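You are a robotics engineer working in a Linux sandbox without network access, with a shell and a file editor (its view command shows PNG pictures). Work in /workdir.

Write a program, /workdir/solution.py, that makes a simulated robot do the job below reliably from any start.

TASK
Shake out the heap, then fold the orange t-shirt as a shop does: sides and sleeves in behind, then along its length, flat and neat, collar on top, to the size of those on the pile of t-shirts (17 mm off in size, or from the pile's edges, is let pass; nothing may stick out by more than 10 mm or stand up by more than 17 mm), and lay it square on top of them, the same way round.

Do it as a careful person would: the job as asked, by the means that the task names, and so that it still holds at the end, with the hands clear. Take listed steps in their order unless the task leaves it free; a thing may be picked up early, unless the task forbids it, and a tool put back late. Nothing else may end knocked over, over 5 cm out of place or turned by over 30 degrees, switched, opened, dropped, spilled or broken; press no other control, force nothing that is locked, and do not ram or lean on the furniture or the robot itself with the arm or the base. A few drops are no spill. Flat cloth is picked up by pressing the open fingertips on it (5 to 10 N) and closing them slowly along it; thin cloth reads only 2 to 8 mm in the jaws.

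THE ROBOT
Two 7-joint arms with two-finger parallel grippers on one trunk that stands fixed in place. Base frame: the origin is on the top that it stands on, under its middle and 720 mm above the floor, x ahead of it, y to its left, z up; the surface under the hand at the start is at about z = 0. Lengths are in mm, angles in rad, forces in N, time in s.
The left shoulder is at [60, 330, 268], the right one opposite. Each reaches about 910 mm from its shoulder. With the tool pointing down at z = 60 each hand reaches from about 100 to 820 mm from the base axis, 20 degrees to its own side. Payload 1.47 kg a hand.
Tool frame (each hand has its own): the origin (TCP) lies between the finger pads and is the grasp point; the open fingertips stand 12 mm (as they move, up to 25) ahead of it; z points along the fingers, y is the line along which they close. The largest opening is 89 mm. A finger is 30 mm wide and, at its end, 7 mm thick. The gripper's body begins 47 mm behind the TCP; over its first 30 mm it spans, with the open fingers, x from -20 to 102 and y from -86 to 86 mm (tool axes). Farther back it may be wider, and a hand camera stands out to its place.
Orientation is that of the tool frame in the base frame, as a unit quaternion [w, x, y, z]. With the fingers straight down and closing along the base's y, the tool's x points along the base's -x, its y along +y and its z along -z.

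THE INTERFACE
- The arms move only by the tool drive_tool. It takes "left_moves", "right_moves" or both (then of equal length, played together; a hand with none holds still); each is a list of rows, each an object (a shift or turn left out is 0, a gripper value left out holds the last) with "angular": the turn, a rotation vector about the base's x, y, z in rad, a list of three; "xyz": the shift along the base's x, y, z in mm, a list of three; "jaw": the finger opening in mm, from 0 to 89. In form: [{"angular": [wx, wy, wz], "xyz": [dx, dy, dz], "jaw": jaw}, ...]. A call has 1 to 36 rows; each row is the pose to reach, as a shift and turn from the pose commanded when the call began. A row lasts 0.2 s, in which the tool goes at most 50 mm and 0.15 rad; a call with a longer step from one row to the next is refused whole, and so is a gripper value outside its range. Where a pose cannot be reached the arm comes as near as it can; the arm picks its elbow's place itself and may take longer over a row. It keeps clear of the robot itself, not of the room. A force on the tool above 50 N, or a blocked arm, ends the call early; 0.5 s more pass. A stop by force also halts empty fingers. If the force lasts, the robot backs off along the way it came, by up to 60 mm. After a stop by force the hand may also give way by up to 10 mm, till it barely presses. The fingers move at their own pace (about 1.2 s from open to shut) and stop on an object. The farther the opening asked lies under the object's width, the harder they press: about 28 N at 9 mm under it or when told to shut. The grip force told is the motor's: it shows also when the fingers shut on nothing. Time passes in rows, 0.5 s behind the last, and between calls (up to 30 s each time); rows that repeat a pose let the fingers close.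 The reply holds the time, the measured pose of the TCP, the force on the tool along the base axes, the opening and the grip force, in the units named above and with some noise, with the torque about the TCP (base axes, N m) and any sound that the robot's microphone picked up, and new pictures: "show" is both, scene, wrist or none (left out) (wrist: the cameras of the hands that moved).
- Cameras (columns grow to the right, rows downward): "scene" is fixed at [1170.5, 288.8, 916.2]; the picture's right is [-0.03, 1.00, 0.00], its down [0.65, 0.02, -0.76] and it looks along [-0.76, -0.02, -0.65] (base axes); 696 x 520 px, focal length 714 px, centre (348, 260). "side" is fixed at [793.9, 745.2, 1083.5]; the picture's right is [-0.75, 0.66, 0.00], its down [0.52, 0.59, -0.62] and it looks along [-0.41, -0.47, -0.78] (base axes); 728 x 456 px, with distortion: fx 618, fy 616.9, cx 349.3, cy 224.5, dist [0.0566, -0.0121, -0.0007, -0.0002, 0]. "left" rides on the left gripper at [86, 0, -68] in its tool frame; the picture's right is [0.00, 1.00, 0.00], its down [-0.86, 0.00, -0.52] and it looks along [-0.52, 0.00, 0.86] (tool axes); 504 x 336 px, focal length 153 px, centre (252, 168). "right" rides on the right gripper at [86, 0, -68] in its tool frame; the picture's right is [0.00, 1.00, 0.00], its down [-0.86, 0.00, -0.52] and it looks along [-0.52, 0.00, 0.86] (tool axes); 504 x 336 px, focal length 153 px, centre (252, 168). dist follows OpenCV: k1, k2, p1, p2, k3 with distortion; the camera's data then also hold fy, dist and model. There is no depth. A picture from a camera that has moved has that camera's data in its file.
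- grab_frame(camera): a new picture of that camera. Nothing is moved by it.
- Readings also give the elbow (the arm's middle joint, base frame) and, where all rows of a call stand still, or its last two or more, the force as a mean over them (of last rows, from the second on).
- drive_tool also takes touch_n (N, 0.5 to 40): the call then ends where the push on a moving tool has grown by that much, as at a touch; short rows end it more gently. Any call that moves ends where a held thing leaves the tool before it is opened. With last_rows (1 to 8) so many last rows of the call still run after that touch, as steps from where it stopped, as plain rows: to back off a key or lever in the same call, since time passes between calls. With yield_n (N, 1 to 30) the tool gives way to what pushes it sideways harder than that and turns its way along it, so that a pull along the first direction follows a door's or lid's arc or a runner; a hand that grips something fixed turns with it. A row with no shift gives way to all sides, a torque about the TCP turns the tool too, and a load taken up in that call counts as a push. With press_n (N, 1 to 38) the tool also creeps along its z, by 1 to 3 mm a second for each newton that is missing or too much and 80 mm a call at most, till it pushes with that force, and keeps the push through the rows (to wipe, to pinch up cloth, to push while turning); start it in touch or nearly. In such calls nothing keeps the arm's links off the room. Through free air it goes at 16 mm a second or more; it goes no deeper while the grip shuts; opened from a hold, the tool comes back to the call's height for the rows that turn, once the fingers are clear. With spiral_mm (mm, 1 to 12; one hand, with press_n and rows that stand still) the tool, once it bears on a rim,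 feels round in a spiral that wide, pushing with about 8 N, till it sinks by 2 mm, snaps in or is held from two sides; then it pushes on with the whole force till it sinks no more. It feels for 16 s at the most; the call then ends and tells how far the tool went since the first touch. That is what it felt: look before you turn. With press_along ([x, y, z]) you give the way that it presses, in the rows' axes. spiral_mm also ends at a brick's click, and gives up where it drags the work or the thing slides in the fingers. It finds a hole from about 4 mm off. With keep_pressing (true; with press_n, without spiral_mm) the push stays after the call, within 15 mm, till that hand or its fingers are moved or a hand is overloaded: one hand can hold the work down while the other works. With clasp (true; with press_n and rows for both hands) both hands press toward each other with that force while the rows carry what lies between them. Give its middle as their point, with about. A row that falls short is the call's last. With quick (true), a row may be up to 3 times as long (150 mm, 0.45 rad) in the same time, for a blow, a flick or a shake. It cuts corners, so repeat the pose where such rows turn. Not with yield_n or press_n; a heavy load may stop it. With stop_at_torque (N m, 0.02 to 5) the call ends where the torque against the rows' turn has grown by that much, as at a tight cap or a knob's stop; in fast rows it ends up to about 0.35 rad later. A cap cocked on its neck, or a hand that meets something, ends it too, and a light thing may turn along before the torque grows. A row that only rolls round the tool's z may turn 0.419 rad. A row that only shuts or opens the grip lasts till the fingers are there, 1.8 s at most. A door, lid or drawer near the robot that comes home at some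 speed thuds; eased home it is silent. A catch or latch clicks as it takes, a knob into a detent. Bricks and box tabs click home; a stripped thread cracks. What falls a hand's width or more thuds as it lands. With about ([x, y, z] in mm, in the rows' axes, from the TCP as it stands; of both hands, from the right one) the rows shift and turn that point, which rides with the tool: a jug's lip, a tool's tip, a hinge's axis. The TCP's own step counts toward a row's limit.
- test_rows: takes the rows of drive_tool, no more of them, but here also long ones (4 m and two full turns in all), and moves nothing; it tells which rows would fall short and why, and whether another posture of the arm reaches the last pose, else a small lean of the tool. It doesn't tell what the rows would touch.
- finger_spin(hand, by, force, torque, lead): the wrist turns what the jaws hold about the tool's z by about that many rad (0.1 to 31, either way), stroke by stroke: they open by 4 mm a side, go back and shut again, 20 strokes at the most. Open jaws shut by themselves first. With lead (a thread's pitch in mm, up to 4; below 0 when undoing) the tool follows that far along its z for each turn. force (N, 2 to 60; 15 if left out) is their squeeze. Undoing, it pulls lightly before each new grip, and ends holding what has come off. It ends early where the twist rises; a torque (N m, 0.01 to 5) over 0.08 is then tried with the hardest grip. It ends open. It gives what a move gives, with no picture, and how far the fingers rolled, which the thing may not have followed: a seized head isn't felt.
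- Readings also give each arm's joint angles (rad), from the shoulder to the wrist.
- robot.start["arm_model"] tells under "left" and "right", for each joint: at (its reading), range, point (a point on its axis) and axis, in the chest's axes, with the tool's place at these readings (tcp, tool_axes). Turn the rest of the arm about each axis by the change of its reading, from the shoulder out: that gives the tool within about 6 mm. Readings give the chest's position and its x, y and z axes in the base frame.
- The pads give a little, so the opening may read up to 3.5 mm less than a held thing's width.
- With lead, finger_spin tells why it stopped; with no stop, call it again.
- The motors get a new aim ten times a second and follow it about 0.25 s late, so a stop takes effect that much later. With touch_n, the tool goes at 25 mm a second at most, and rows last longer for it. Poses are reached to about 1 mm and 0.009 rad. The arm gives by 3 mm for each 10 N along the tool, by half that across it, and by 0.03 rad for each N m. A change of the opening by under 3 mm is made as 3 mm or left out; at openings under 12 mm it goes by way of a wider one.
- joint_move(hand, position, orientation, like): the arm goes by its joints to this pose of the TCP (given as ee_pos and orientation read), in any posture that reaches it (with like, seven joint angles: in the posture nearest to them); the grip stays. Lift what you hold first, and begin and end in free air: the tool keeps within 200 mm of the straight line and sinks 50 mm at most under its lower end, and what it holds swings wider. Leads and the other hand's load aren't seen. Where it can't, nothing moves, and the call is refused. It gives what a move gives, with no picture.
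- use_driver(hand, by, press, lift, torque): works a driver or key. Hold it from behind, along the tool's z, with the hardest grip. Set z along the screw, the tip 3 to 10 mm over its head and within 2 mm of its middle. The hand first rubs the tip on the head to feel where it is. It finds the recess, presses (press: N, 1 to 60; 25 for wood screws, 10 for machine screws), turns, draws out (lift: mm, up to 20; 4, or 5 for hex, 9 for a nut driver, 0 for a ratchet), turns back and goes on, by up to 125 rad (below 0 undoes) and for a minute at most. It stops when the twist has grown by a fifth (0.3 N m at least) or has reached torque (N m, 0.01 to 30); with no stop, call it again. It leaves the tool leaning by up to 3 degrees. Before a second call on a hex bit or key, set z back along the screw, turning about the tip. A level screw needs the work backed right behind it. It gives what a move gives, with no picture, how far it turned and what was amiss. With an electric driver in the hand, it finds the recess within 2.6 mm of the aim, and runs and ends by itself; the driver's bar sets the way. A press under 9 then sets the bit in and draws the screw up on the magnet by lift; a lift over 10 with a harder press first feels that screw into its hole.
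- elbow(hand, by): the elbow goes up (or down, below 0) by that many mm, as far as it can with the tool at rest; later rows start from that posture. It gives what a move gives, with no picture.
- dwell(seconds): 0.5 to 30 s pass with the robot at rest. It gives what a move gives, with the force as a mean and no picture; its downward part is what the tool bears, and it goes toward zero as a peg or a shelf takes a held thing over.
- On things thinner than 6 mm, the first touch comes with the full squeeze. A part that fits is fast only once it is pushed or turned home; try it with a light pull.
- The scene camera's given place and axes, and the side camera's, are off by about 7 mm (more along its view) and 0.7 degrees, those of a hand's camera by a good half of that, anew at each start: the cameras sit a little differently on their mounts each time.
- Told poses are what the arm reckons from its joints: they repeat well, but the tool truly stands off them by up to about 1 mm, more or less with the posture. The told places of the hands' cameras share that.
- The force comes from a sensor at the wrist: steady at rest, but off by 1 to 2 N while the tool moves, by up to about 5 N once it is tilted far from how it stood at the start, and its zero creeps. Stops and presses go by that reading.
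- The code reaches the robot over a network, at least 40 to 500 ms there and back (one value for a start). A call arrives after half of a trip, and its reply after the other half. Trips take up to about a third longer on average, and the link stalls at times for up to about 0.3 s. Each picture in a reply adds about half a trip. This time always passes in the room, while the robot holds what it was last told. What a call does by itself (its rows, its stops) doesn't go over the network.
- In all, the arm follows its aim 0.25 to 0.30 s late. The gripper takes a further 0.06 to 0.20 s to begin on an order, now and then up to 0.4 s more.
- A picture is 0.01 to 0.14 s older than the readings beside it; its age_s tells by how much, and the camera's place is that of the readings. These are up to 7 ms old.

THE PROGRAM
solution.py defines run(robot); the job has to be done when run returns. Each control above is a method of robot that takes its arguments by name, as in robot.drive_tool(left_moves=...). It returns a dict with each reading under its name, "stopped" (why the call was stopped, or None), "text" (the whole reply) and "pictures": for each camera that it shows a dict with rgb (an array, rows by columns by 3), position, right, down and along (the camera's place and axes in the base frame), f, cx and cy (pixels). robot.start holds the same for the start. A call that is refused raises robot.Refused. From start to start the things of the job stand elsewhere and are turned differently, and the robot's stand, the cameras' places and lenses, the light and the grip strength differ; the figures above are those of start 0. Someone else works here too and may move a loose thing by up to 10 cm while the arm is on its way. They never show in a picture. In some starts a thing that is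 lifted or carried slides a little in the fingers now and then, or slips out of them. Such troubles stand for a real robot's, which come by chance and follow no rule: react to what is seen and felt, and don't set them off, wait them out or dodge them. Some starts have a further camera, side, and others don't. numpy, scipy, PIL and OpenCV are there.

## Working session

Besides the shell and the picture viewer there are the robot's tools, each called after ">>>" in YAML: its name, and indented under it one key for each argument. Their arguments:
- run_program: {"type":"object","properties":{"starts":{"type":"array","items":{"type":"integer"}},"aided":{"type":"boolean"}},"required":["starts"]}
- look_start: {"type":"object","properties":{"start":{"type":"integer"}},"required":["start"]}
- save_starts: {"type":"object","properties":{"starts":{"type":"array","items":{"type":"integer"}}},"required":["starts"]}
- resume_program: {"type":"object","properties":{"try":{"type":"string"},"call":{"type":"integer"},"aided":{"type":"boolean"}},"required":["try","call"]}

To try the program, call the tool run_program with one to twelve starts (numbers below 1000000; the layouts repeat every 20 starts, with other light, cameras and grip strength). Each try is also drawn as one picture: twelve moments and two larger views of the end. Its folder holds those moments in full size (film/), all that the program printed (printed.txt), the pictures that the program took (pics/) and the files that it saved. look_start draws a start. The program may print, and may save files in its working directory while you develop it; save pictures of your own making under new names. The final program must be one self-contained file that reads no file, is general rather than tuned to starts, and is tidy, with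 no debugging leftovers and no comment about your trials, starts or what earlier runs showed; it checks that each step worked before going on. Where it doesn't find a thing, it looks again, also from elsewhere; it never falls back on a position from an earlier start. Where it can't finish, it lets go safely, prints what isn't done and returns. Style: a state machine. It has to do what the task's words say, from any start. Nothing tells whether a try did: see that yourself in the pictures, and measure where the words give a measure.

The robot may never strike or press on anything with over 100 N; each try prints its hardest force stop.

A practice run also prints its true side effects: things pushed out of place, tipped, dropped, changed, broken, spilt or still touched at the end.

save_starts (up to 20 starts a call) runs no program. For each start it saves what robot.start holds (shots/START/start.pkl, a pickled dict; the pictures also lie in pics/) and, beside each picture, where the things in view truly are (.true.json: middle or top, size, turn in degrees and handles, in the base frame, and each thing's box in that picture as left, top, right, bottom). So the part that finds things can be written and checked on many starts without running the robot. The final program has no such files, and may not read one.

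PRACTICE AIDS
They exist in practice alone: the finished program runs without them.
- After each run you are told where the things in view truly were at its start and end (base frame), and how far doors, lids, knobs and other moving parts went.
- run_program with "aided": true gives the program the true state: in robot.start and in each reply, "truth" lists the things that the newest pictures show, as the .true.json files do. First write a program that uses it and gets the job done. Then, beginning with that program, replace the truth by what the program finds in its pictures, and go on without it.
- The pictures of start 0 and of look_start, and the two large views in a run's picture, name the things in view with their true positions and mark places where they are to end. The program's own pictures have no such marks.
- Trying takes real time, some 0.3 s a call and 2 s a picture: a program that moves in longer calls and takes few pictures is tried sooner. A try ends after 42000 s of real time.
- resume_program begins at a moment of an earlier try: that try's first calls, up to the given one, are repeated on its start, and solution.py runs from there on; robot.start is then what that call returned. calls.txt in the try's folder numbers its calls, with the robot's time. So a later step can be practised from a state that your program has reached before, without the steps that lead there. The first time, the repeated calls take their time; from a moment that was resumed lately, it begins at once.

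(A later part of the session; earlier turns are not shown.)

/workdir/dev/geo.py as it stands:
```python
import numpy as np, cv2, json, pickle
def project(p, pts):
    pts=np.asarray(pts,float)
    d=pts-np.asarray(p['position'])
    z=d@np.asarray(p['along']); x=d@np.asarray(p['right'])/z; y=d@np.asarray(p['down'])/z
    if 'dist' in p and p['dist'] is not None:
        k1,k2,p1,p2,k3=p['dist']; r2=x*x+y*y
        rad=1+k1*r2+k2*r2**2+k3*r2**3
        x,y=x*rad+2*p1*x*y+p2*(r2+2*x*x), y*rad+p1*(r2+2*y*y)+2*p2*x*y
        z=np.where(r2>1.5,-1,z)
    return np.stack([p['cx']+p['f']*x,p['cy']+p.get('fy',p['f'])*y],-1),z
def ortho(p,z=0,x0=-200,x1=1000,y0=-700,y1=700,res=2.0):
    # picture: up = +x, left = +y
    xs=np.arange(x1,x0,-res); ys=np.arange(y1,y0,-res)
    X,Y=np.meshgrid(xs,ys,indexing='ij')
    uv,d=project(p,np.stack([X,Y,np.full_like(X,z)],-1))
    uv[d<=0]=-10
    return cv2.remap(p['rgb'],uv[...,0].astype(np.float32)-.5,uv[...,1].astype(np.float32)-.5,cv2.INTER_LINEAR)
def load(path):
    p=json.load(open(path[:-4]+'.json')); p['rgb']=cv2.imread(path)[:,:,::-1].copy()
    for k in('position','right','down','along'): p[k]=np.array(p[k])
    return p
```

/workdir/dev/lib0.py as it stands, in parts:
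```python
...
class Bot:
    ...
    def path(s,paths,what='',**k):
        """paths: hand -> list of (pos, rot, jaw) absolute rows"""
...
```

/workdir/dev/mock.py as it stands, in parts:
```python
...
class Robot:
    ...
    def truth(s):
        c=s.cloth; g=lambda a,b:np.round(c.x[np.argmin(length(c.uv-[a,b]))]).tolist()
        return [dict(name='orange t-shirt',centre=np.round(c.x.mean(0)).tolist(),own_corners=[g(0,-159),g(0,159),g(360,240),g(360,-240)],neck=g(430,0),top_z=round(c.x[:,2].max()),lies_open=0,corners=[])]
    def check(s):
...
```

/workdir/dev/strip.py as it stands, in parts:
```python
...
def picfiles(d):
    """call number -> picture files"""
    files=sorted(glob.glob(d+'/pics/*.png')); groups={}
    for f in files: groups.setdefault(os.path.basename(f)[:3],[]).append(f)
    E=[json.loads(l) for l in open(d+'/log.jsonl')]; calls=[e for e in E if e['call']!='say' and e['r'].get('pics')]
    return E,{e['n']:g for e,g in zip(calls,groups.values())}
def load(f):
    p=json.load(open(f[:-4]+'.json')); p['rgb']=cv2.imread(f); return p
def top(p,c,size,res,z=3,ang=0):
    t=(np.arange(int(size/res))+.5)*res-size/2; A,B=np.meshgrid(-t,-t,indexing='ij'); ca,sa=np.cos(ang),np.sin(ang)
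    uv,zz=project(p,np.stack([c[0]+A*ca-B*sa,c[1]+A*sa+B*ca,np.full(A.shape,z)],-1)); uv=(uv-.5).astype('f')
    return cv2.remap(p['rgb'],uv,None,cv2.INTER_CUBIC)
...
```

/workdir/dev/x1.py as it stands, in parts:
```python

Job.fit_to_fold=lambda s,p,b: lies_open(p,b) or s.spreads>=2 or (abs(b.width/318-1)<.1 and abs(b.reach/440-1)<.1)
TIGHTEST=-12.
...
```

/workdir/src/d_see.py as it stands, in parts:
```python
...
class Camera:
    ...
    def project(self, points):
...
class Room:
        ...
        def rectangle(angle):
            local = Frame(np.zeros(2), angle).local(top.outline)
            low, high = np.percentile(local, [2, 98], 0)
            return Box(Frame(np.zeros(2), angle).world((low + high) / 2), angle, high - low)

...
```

View /tmp/a.png

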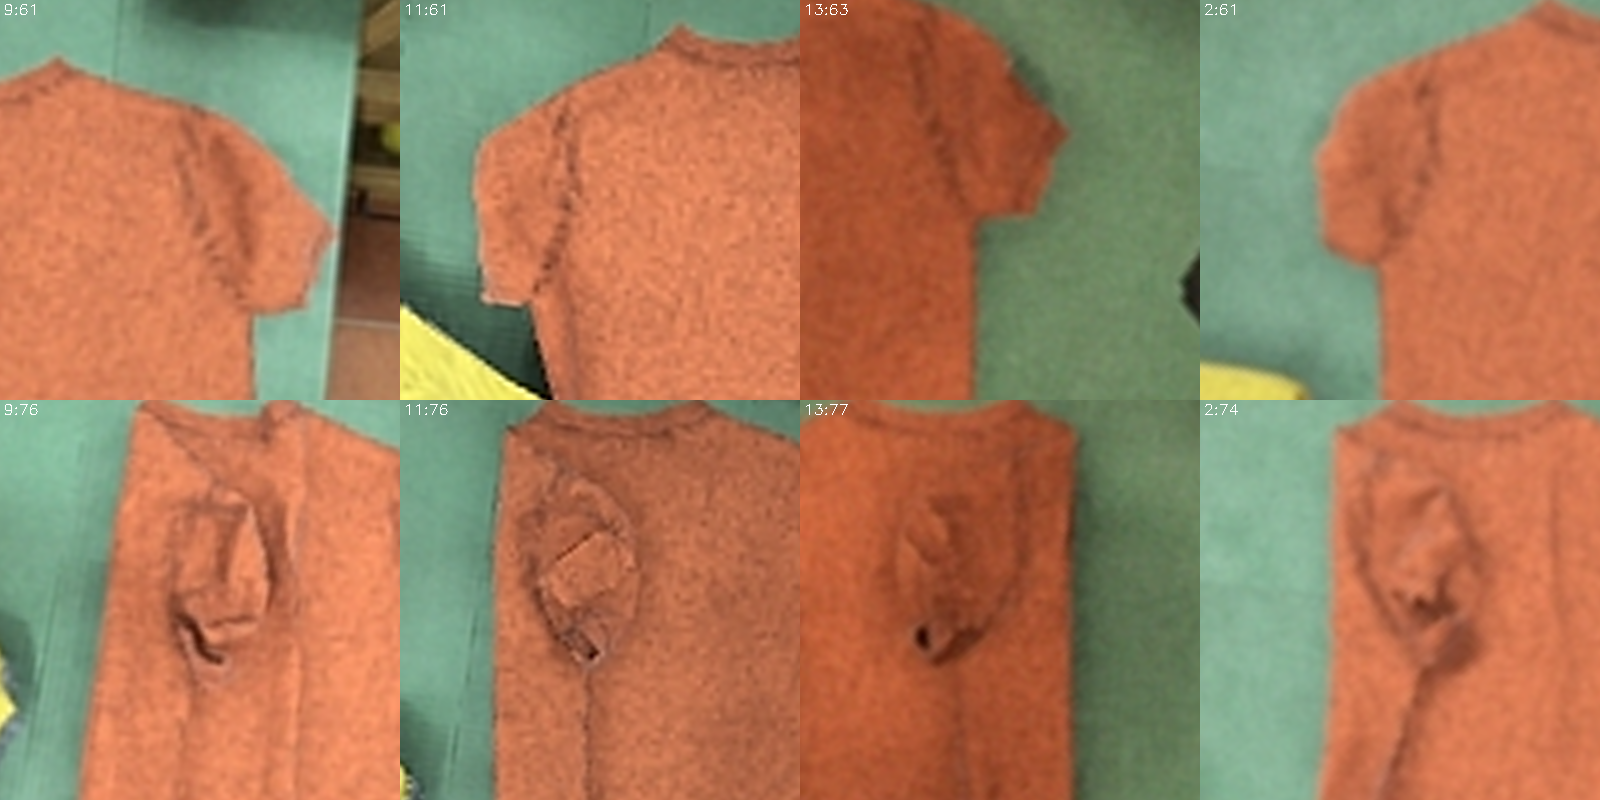

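View /tmp/b.png

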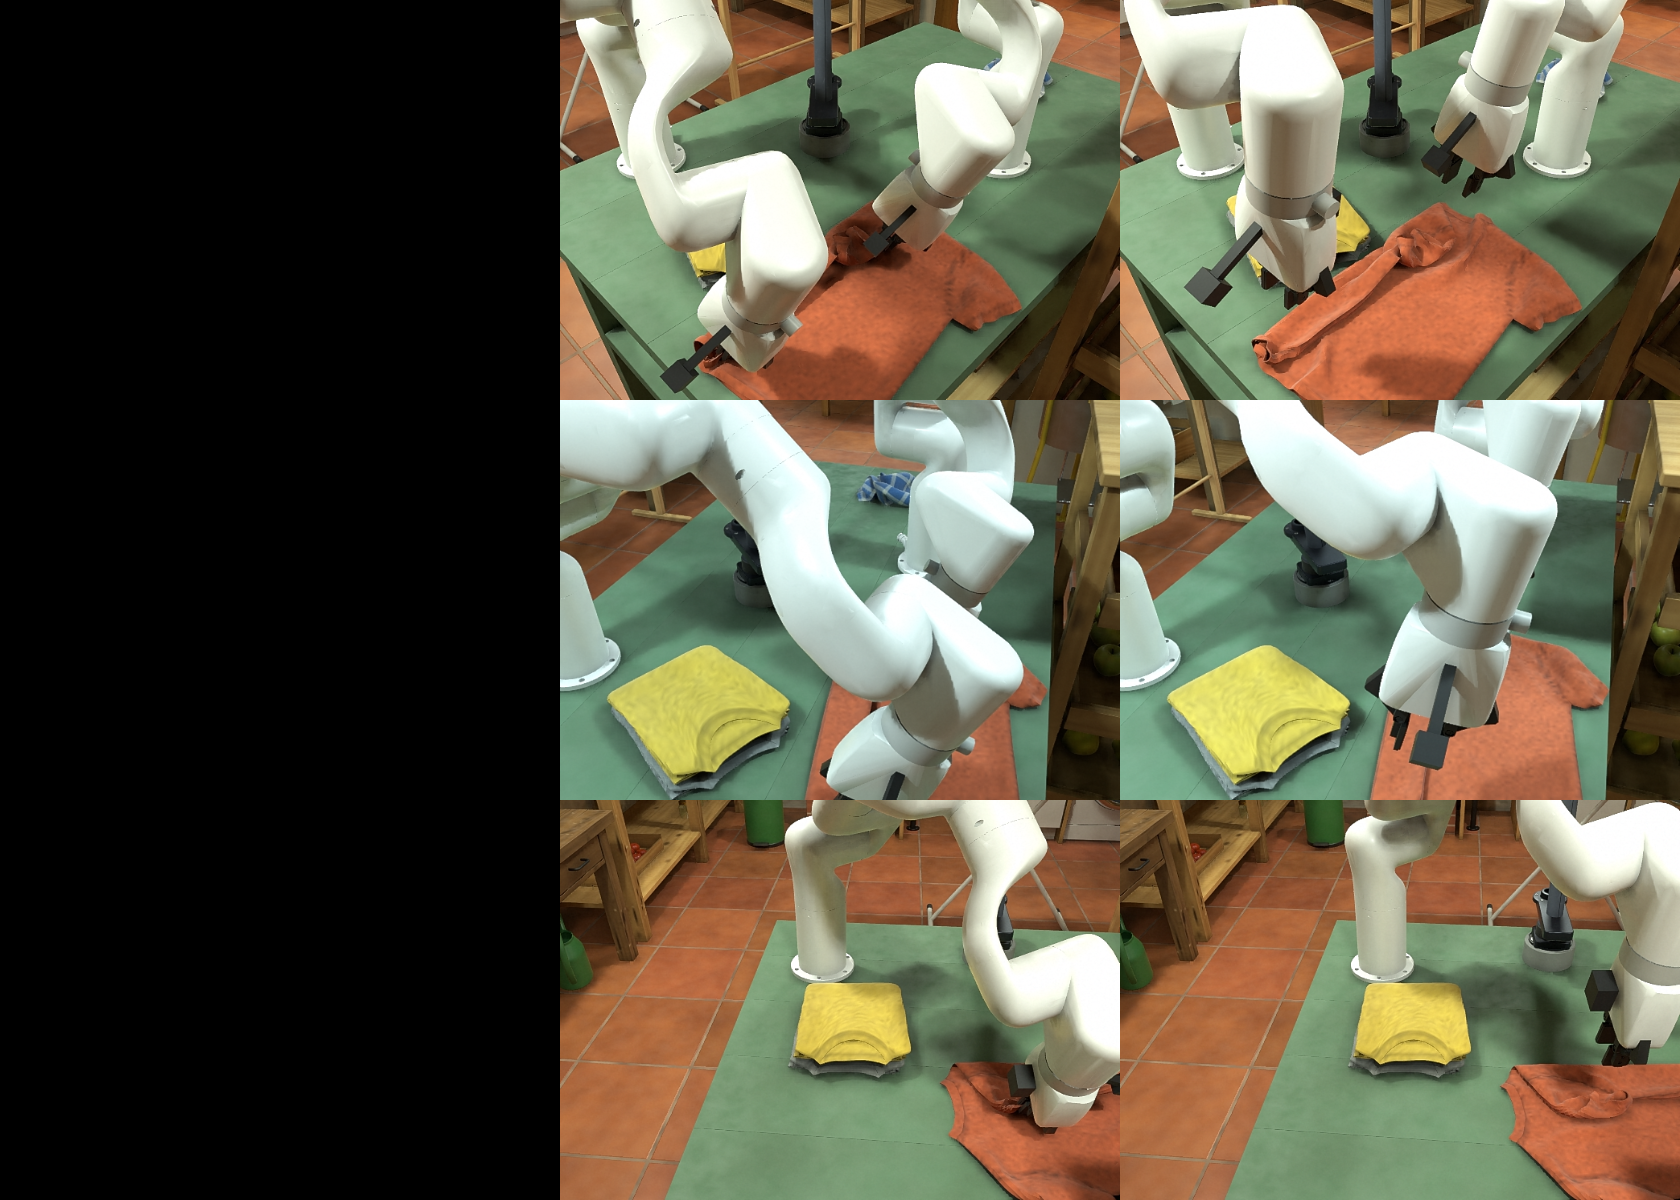

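```bash
cd /workdir; cat > /tmp/z.py <<'EOF'
import sys; sys.path.insert(0,'dev')
from strip import *
def crop(f,c,half=170,k=2.2):
    p=load(f); uv,z=project(p,np.array([c[0],c[1],10.])); h=half*p['f']/z
    M=np.array([[400/h,0,400-uv[0]*400/h],[0,400/h,230-uv[1]*400/h]]); return cv2.warpAffine(p['rgb'],M,(800,460),flags=cv2.INTER_CUBIC)
ims=[]
for s,n,c in ((1,71,(420,30)),(1,85,(420,30)),(11,85,(420,30)),(11,129,(300,70)),(13,72,(400,100)),(8,70,(420,30))):
    E,F=picfiles(f'runs/007_start{s}'); im=crop(F[n][0],c,230); cv2.putText(im,f'{s}:{n}',(3,14),0,.5,(255,255,255)); ims.append(im)
cv2.imwrite('/tmp/a.png',np.vstack([np.hstack(ims[i:i+2]) for i in(0,2,4)]))
for s,n in((2,61),(13,63),(5,61),(13,77),(2,74),(6,74),(10,75),(12,75)):
  for e in picfiles(f'runs/007_start{s}')[0]:
    if e['call']!='say' and e['n']==n:
        t=[t for t in e['r'].get('truth',[]) if 'orange' in t['name']][0]; print(s,n,t['top_z'],t['own_corners'],t['neck'],t['lies_open'],t['corners'])
EOF
python3 /tmp/z.py
```

```text
2 61 30.0 [[215.0, 41.0, 4.0], [528.0, 67.0, 2.0], [579.0, -222.0, 1.0], [250.0, -263.0, 1.0]] [425.0, -358.0, 2.0] 0.93 [[215.0, 41.0, 4.0], [240.0, -323.0, 8.0], [595.0, -285.0, 9.0], [526.0, 75.0, 10.0]]
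13 63 33.0 [[243.0, 273.0, 2.0], [542.0, 323.0, 2.0], [610.0, 21.0, 8.0], [237.0, -14.0, 1.0]] [435.0, -98.0, 2.0] 0.91 [[542.0, 335.0, 2.0], [235.0, 281.0, 16.0], [268.0, -70.0, 15.0], [625.0, -6.0, 12.0]]
5 61 47.0 [[590.0, 165.0, -1.0], [558.0, -141.0, 2.0], [270.0, -130.0, 6.0], [292.0, 202.0, 1.0]] [166.0, 28.0, 3.0] 0.9 [[231.0, 201.0, 12.0], [215.0, -152.0, 9.0], [565.0, -138.0, 9.0], [590.0, 165.0, -1.0]]
13 77 41.0 [[341.0, 281.0, 29.0], [530.0, 328.0, 2.0], [605.0, 30.0, 9.0], [441.0, 14.0, 7.0]] [438.0, -93.0, 2.0] 0.68 [[530.0, 339.0, 2.0], [328.0, 304.0, 13.0], [350.0, -92.0, 3.0], [622.0, 4.0, 12.0]]
2 74 39.0 [[215.0, 41.0, 4.0], [521.0, 33.0, 9.0], [453.0, -241.0, 23.0], [250.0, -263.0, 1.0]] [420.0, -358.0, 2.0] 0.76 [[237.0, -323.0, 7.0], [504.0, -339.0, 3.0], [520.0, 44.0, 14.0], [215.0, 41.0, 4.0]]
6 74 33.0 [[588.0, 83.0, -6.0], [479.0, -98.0, 24.0], [245.0, 98.0, 7.0], [316.0, 238.0, 1.0]] [145.0, 147.0, 2.0] 0.74 [[282.0, 280.0, 5.0], [107.0, 108.0, 7.0], [464.0, -127.0, 13.0], [588.0, 83.0, -6.0]]
10 75 42.0 [[664.0, 54.0, 2.0], [587.0, -99.0, 27.0], [365.0, 84.0, 16.0], [439.0, 223.0, 1.0]] [248.0, 142.0, 2.0] 0.67 [[377.0, 251.0, 12.0], [207.0, 106.0, 2.0], [558.0, -145.0, 11.0], [670.0, 45.0, 2.0]]
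12 75 37.0 [[646.0, 63.0, 2.0], [554.0, -101.0, 22.0], [316.0, 66.0, 15.0], [403.0, 217.0, 1.0]] [224.0, 144.0, 2.0] 0.66 [[345.0, 258.0, 15.0], [184.0, 106.0, 2.0], [552.0, -119.0, 3.0], [651.0, 55.0, 4.0]]
```

View /tmp/a.png

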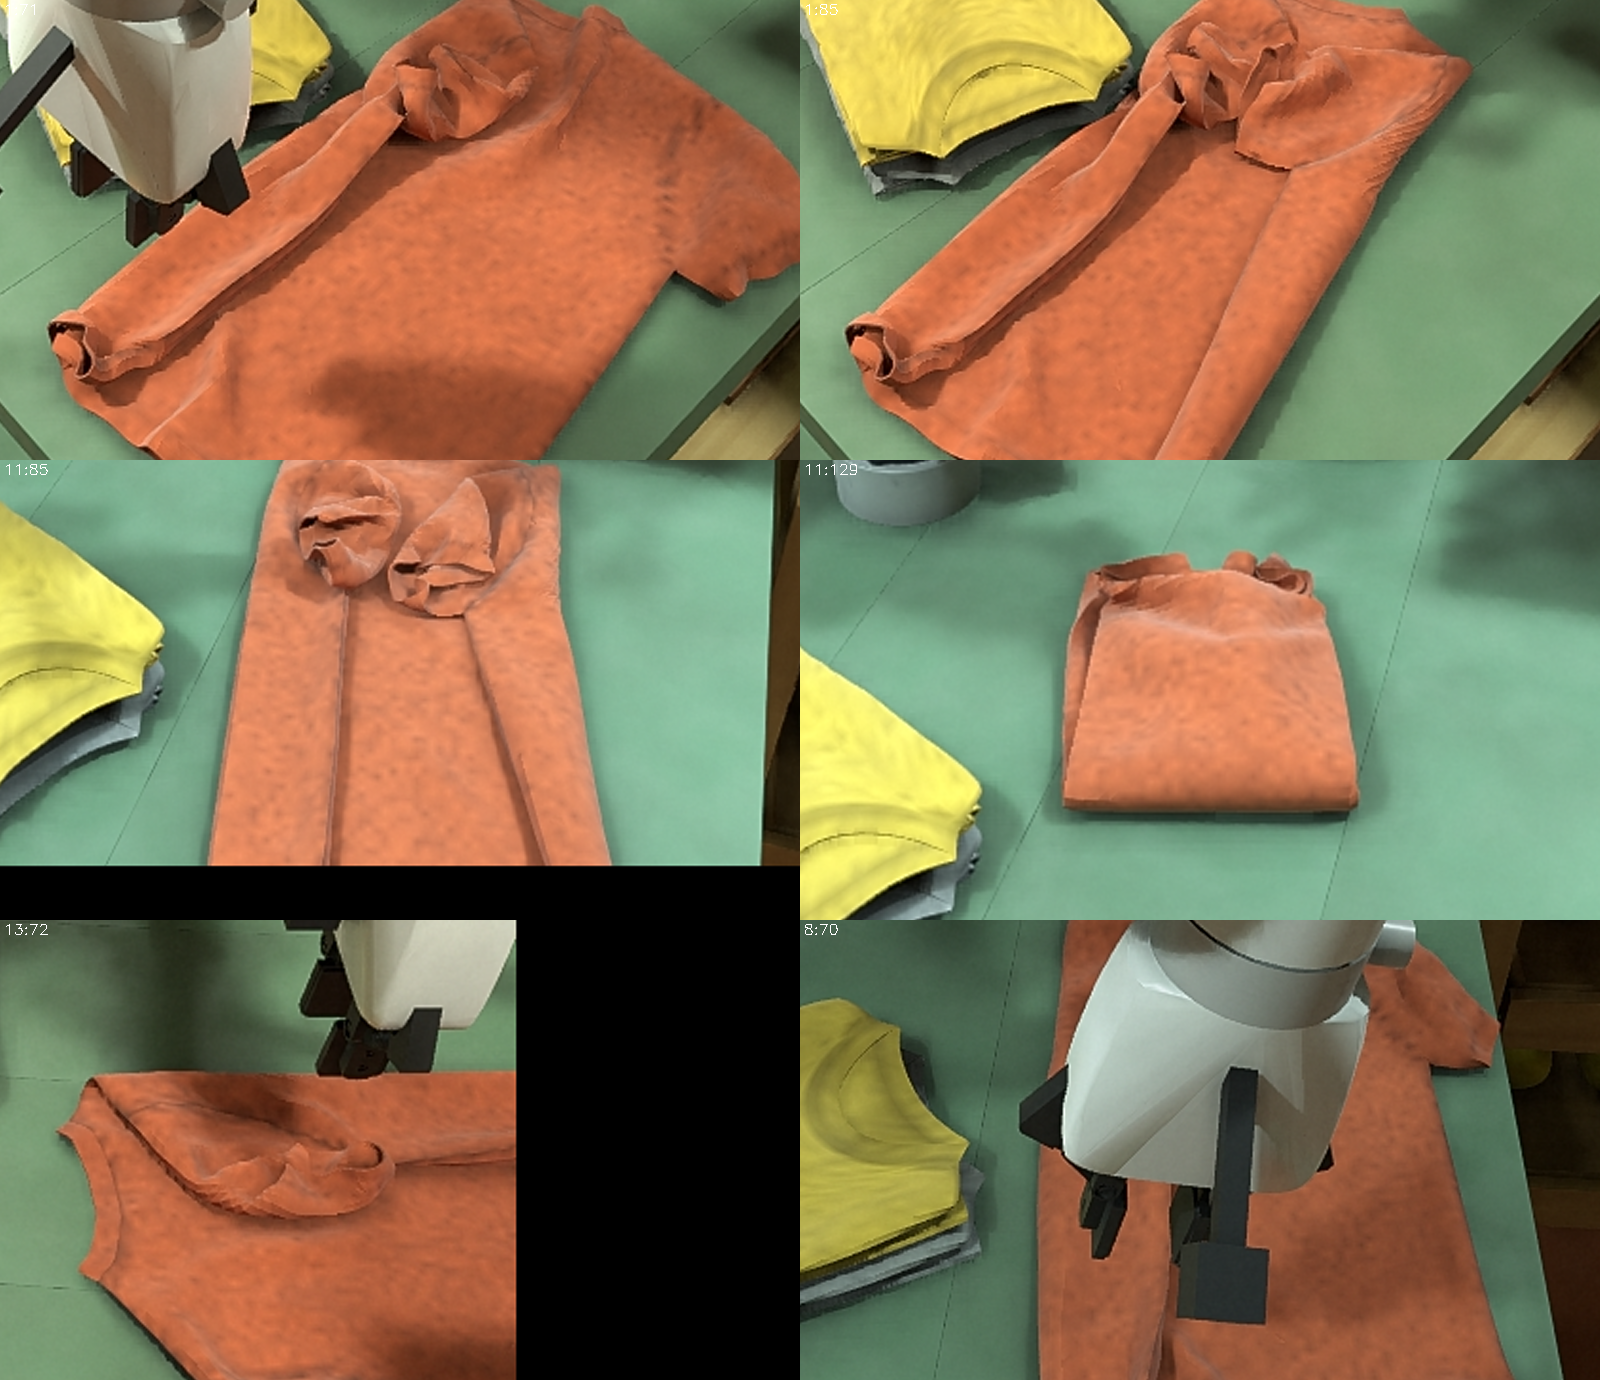

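```bash
cd /workdir; cat > /tmp/z.py <<'EOF'
import sys; sys.path.insert(0,'dev')
from strip import *
E,F=picfiles('runs/007_start9')
ims=[top(load(F[121][0]),(312,87),330,.66,12,np.radians(147)),top(load(F[134][0]),(269,-174),330,.66,60,np.radians(40.6)),top(load(F[118][0]),(269,-174),330,.66,36,np.radians(40.6))]
for im in ims[1:]: cv2.rectangle(im,(250-135,250-163),(250+135,250+163),(255,255,0),1)
row2=[cv2.resize(cv2.imread(F[n][0]),(500,375)) for n in (130,131)]+[cv2.resize(cv2.imread(F[135][0]),(500,375))]
cv2.imwrite('/tmp/a.png',np.vstack([np.hstack(ims),np.hstack(row2)]))
for e in E:
    if e['call']=='drive_tool' and 122<e['n']:
        r=e['r']; t=[t for t in r.get('truth',[]) if 'orange' in t['name']]
        print(e['n'],round(r['t']),round(e['real']),[(h[0],np.round(r[h+'_ee_pos']).tolist(),r[h+'_width'],round(r[h+'_wrist_force'][2])) for h in('left','right') if h+'_moves' in e['args']],t and (t[0]['top_z'],t[0]['neck']))
print([t for t in E[-1 if E[-1]['call']!='say' else -2]['r']['truth']])
for s in(1,11,13):
  for e in picfiles(f'runs/007_start{s}')[0]:
    if e['call']!='say' and 23<e['n']<60: print(s,e['n'],e['call'],len(e['args'].get('left_moves',[])),round(e['r']['t'],1),round(e['real']),end=' | ')
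  print()
EOF
python3 /tmp/z.py
```

```text
126 270 4554 [('r', [395.0, 33.0, 155.0], 59.8, 0)] (46.0, [216.0, 134.0, 2.0])
127 272 4592 [('r', [397.0, 32.0, 28.0], 59.8, 1)] (46.0, [216.0, 134.0, 2.0])
128 273 4626 [('r', [399.0, 31.0, 26.0], 60.5, 6)] (47.0, [216.0, 134.0, 2.0])
129 276 4718 [('r', [384.0, 40.0, 50.0], 6.5, 0)] (53.0, [221.0, 132.0, 2.0])
130 283 4921 [('r', [214.0, -222.0, 79.0], 6.1, 2)] (100.0, [337.0, -118.0, 43.0])
131 286 4992 [('r', [197.0, -236.0, 200.0], 43.9, 0)] (93.0, [338.0, -117.0, 43.0])
133 290 5002 [('r', [252.0, -194.0, 232.0], 88.9, 1)] (93.0, [338.0, -117.0, 43.0])
[{'name': 'orange t-shirt', 'centre': [263.0, -185.0, 60.0], 'corners': [[138.0, -160.0, 55.0], [263.0, -314.0, 80.0], [383.0, -151.0, 46.0], [303.0, -56.0, 61.0]], 'top_z': 93.0, 'own_corners': [[279.0, -84.0, 45.0], [338.0, -184.0, 61.0], [295.0, -213.0, 68.0], [266.0, -143.0, 56.0]], 'lies_open': 0.26, 'neck': [338.0, -117.0, 43.0]}]
1 24 joint_move 0 52.1 197 | 1 25 joint_move 0 54.0 203 | Traceback (most recent call last):
  File "/tmp/z.py", line 15, in <module>
    if e['call']!='say' and 23<e['n']<60: print(s,e['n'],e['call'],len(e['args'].get('left_moves',[])),round(e['r']['t'],1),round(e['real']),end=' | ')
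                                                                                                             ~~~~~~^^^^^
KeyError: 't'
```

View /tmp/a.png

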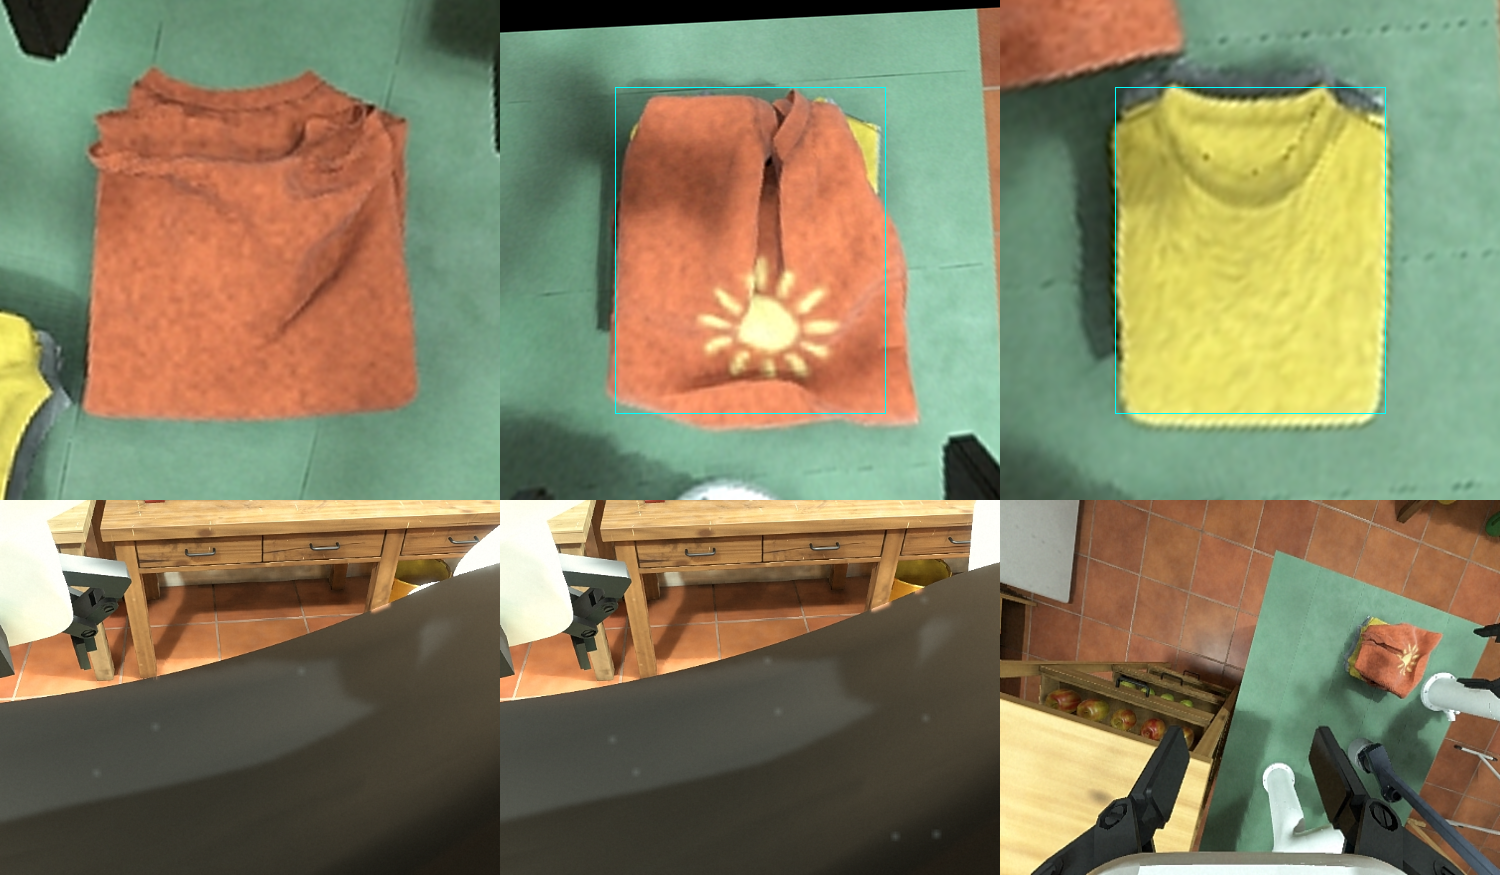

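```bash
cd /workdir; cat > /tmp/z.py <<'EOF'
import sys; sys.path.insert(0,'dev')
from strip import *
ims=[]
for s,n in ((1,61),(9,61),(8,61),(10,61),(11,61),(12,61),(6,60),(5,61),(13,63),(2,61)):
    E,F=picfiles(f'runs/007_start{s}')
    t=[t for e in E if e['call']!='say' and e['n']==n for t in e['r'].get('truth',[]) if 'orange' in t['name']][0]
    oc=np.array(t['own_corners']); o=oc[:2,:2].mean(0); ax=np.array(t['neck'][:2])-o; ax/=np.linalg.norm(ax); lf=np.array([-ax[1],ax[0]])
    loc=lambda p:np.round([(p[:2]-o)@ax,(p[:2]-o)@lf,p[2]]).tolist()
    print(s,[loc(p) for p in oc],loc(np.array(t['neck'])),t['lies_open'])
    im=top(load(F[n-1][0]),o+ax*330,540,.68,8,np.arctan2(ax[1],ax[0]))[220:540]
    for p in oc[2:]: a,b,_=loc(p); cv2.circle(im,(int((270-b)/.68),int((270-(a-330))/.68)-220),4,(255,255,0),1)
    cv2.putText(im,f'{s}:{n}',(3,14),0,.5,(255,255,255)); ims.append(im)
cv2.imwrite('/tmp/a.png',np.vstack([np.hstack(ims[i:i+2]) for i in range(0,10,2)]))
for s in(1,):
  for e in picfiles(f'runs/007_start{s}')[0]:
    if e['call']!='say' and 23<e['n']<62: print(e['n'],e['call'][:5],len(e['args'].get('left_moves',[])),e['r'].get('t'),round(e['real']),end=' | ')
    if e['call']!='say' and e['n'] in (85,90):print('\n',[t['own_corners'] for t in e['r'].get('truth',[]) if 'orange' in t['name']])
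  print()
EOF
python3 /tmp/z.py
```

```text
1 [[-16.0, -160.0, 8.0], [16.0, 160.0, 5.0], [301.0, 130.0, 9.0], [315.0, -233.0, 4.0]] [404.0, 0.0, 2.0] 0.89
9 [[-10.0, -160.0, 2.0], [10.0, 160.0, 2.0], [286.0, 146.0, 1.0], [299.0, -186.0, 1.0]] [411.0, 0.0, 2.0] 0.88
8 [[3.0, -154.0, 2.0], [-3.0, 154.0, 2.0], [282.0, 142.0, 11.0], [288.0, -167.0, 1.0]] [403.0, 0.0, 2.0] 0.86
10 [[4.0, -154.0, 2.0], [-4.0, 154.0, 2.0], [283.0, 158.0, 6.0], [286.0, -177.0, 1.0]] [401.0, -0.0, 2.0] 0.87
11 [[-4.0, -162.0, 3.0], [4.0, 162.0, 2.0], [299.0, 156.0, 9.0], [299.0, -178.0, 1.0]] [415.0, 0.0, 2.0] 0.9
12 [[-4.0, -153.0, 1.0], [4.0, 153.0, 2.0], [290.0, 148.0, 1.0], [286.0, -161.0, 1.0]] [399.0, 0.0, 2.0] 0.87
6 [[-10.0, -156.0, -6.0], [10.0, 156.0, 2.0], [318.0, 172.0, 6.0], [304.0, -163.0, 1.0]] [410.0, 0.0, 3.0] 0.87
5 [[-10.0, -154.0, -1.0], [10.0, 154.0, 2.0], [298.0, 154.0, 6.0], [289.0, -179.0, 1.0]] [408.0, 0.0, 3.0] 0.9
13 [[9.0, -151.0, 2.0], [-9.0, 151.0, 2.0], [299.0, 187.0, 8.0], [294.0, -188.0, 1.0]] [398.0, 0.0, 2.0] 0.91
2 [[-7.0, -157.0, 4.0], [7.0, 157.0, 2.0], [300.0, 170.0, 1.0], [299.0, -161.0, 1.0]] [415.0, -0.0, 2.0] 0.93
24 joint 0 52.1 197 | 25 joint 0 54.0 203 | 26 grab_ 0 None 205 | 27 grab_ 0 None 207 | 28 drive 1 56.4 212 | 29 drive 8 58.8 326 | 30 drive 0 60.1 456 | 31 drive 10 65.0 973 | 32 drive 12 68.4 1207 | 33 drive 13 71.6 1368 | 34 drive 1 72.6 1419 | 35 drive 6 74.8 1532 | 36 drive 19 79.4 1795 | 37 drive 8 82.0 1881 | 38 joint 0 84.4 1890 | 39 joint 0 85.9 1896 | 40 drive 1 87.7 1903 | 41 grab_ 0 None 1905 | 42 grab_ 0 None 1908 | 43 joint 0 116.4 2028 | 44 joint 0 119.0 2038 | 45 grab_ 0 None 2039 | 46 grab_ 0 None 2043 | 47 drive 1 122.5 2053 | 48 drive 8 124.8 2103 | 49 drive 0 126.2 2152 | 50 drive 10 128.9 2247 | 51 drive 14 132.5 2365 | 52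 drive 15 134.6 2418 | 53 drive 1 135.6 2441 | 54 drive 4 137.4 2481 | 55 drive 28 144.0 2690 | 56 drive 14 147.7 2782 | 57 joint 0 150.5 2792 | 58 joint 0 152.4 2798 | 59 drive 1 154.5 2805 | 60 grab_ 0 None 2806 | 61 grab_ 0 None 2808 | 
 [[[628.0, -15.0, 10.0], [534.0, -129.0, 33.0], [276.0, 37.0, 25.0], [294.0, 86.0, 21.0]]]

 [[[628.0, -15.0, 10.0], [534.0, -129.0, 33.0], [276.0, 37.0, 25.0], [294.0, 86.0, 21.0]]]
```

View /tmp/a.png

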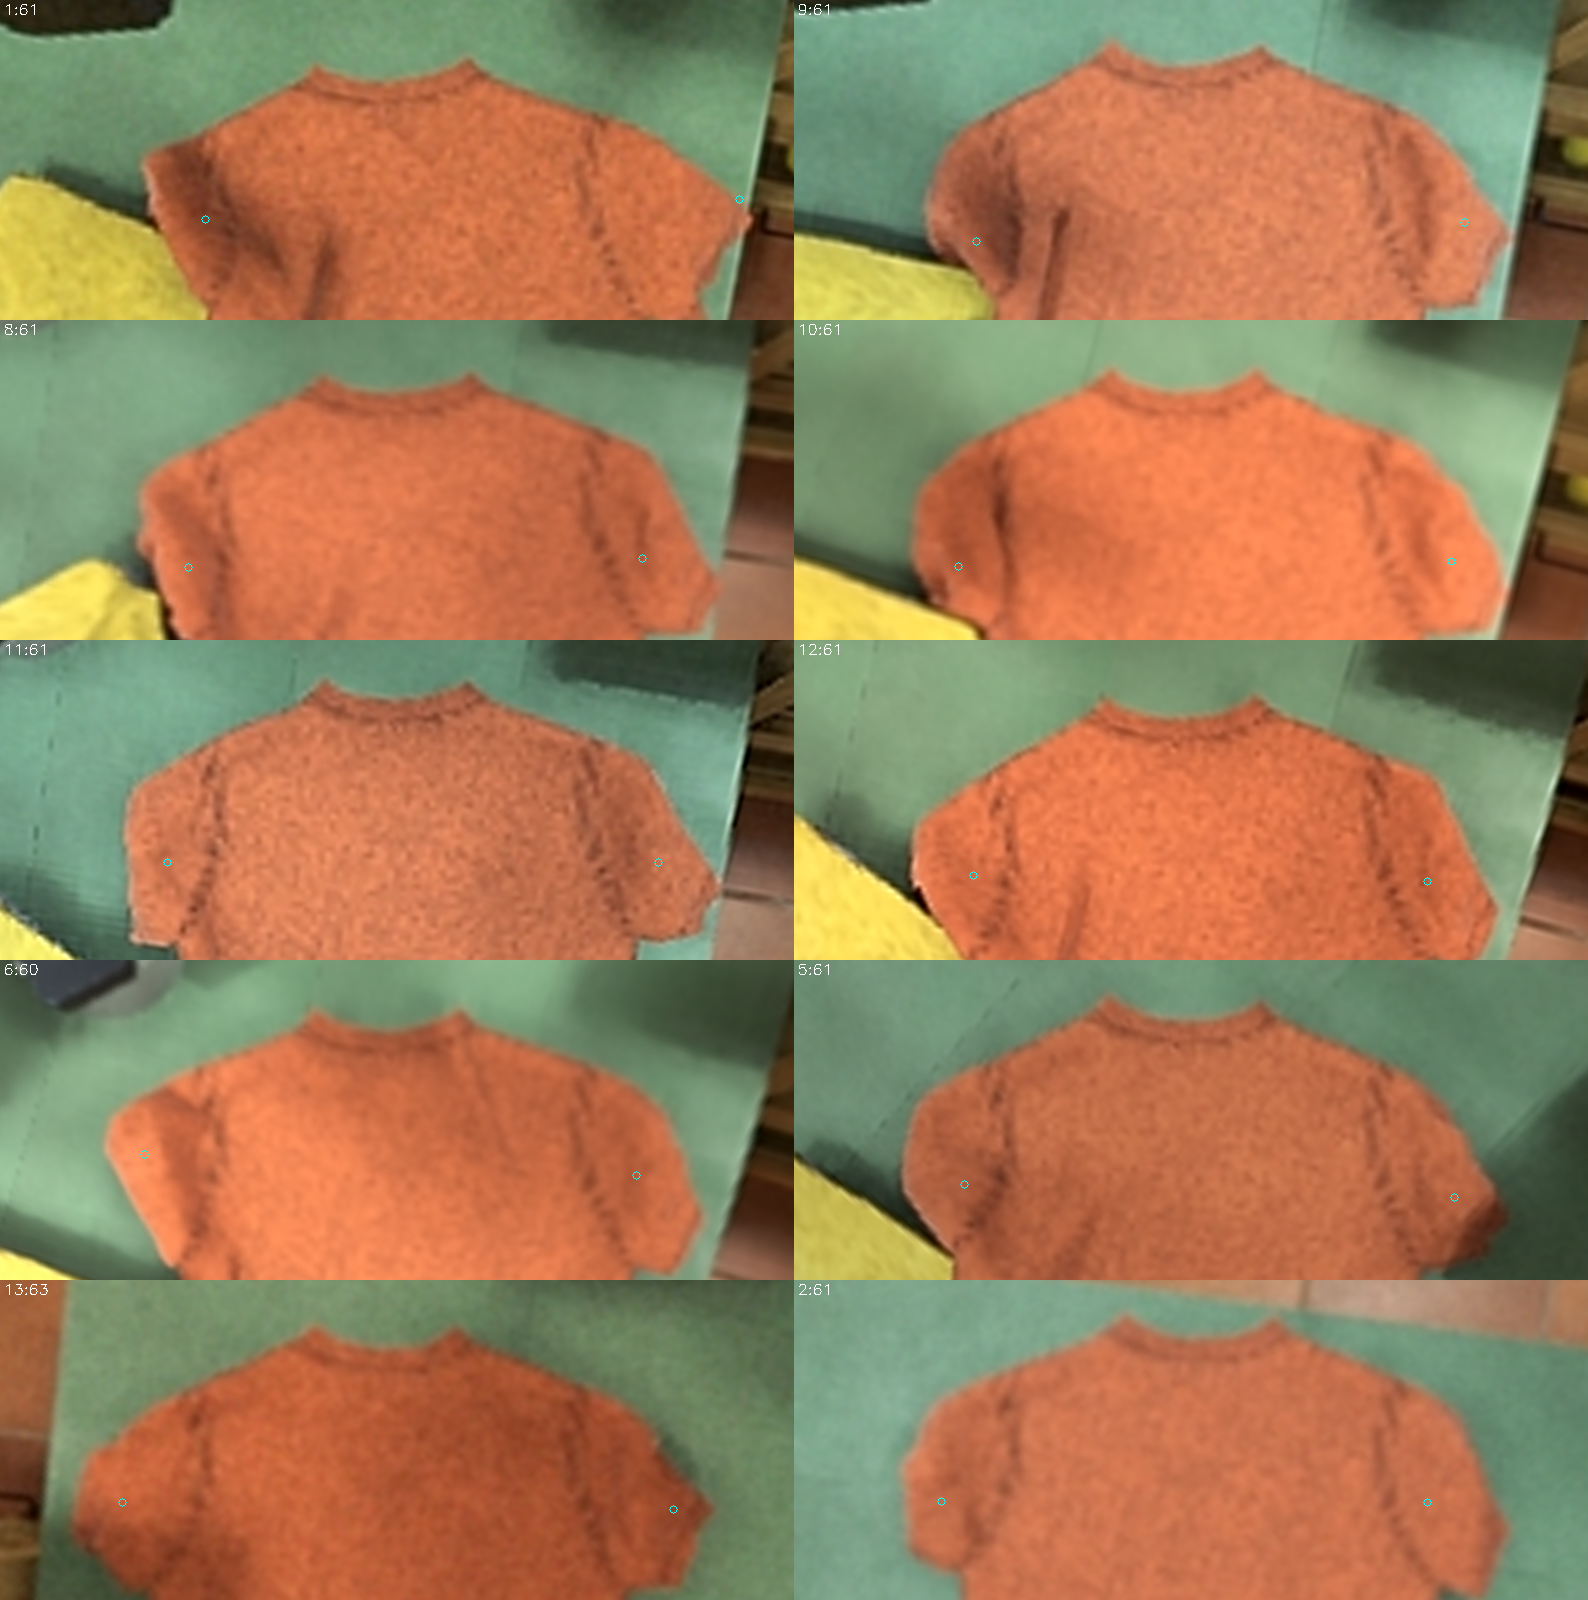

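```bash
cd /workdir; ls; wc -l src/*; ls dev; ls runs | tail -30; df -h /workdir | tail -1; free -m
```

```text
__pycache__
dev
mock
pics
runs
shots
solution.py
src
start0
view
   92 src/a_head.py
  138 src/b_arm.py
  229 src/c_plan.py
  317 src/d_see.py
  168 src/e_move.py
  106 src/f_shape.py
  222 src/g_paths.py
  259 src/h_job.py
 1531 total
build.sh
caps.py
e0.py
e1.py
e2.py
e3.py
ed.py
env.py
geo.py
head.py
heap_heap.npy
kin.py
layouts.json
layouts.py
lib0.py
logwrap.py
mock.py
mont.py
says.py
showlog.py
strip.py
study.py
trace.py
whyhook.py
x1.py
005_start11
005_start12
005_start2
005_start22
005_start27
005_start5
005_start6
005_start7
005_start8
005_start9
006_start0
006_start1
006_start13
006_start14
006_start2
006_start3
006_start4
006_start7
007_start0
007_start1
007_start10
007_start11
007_start12
007_start13
007_start2
007_start4
007_start5
007_start6
007_start8
007_start9
/dev/vda        252G  2.2G   80G   3% /
               total        used        free      shared  buff/cache   available
Mem:            3984         324        3653          13         228        3660
Swap:              0           0           0
```

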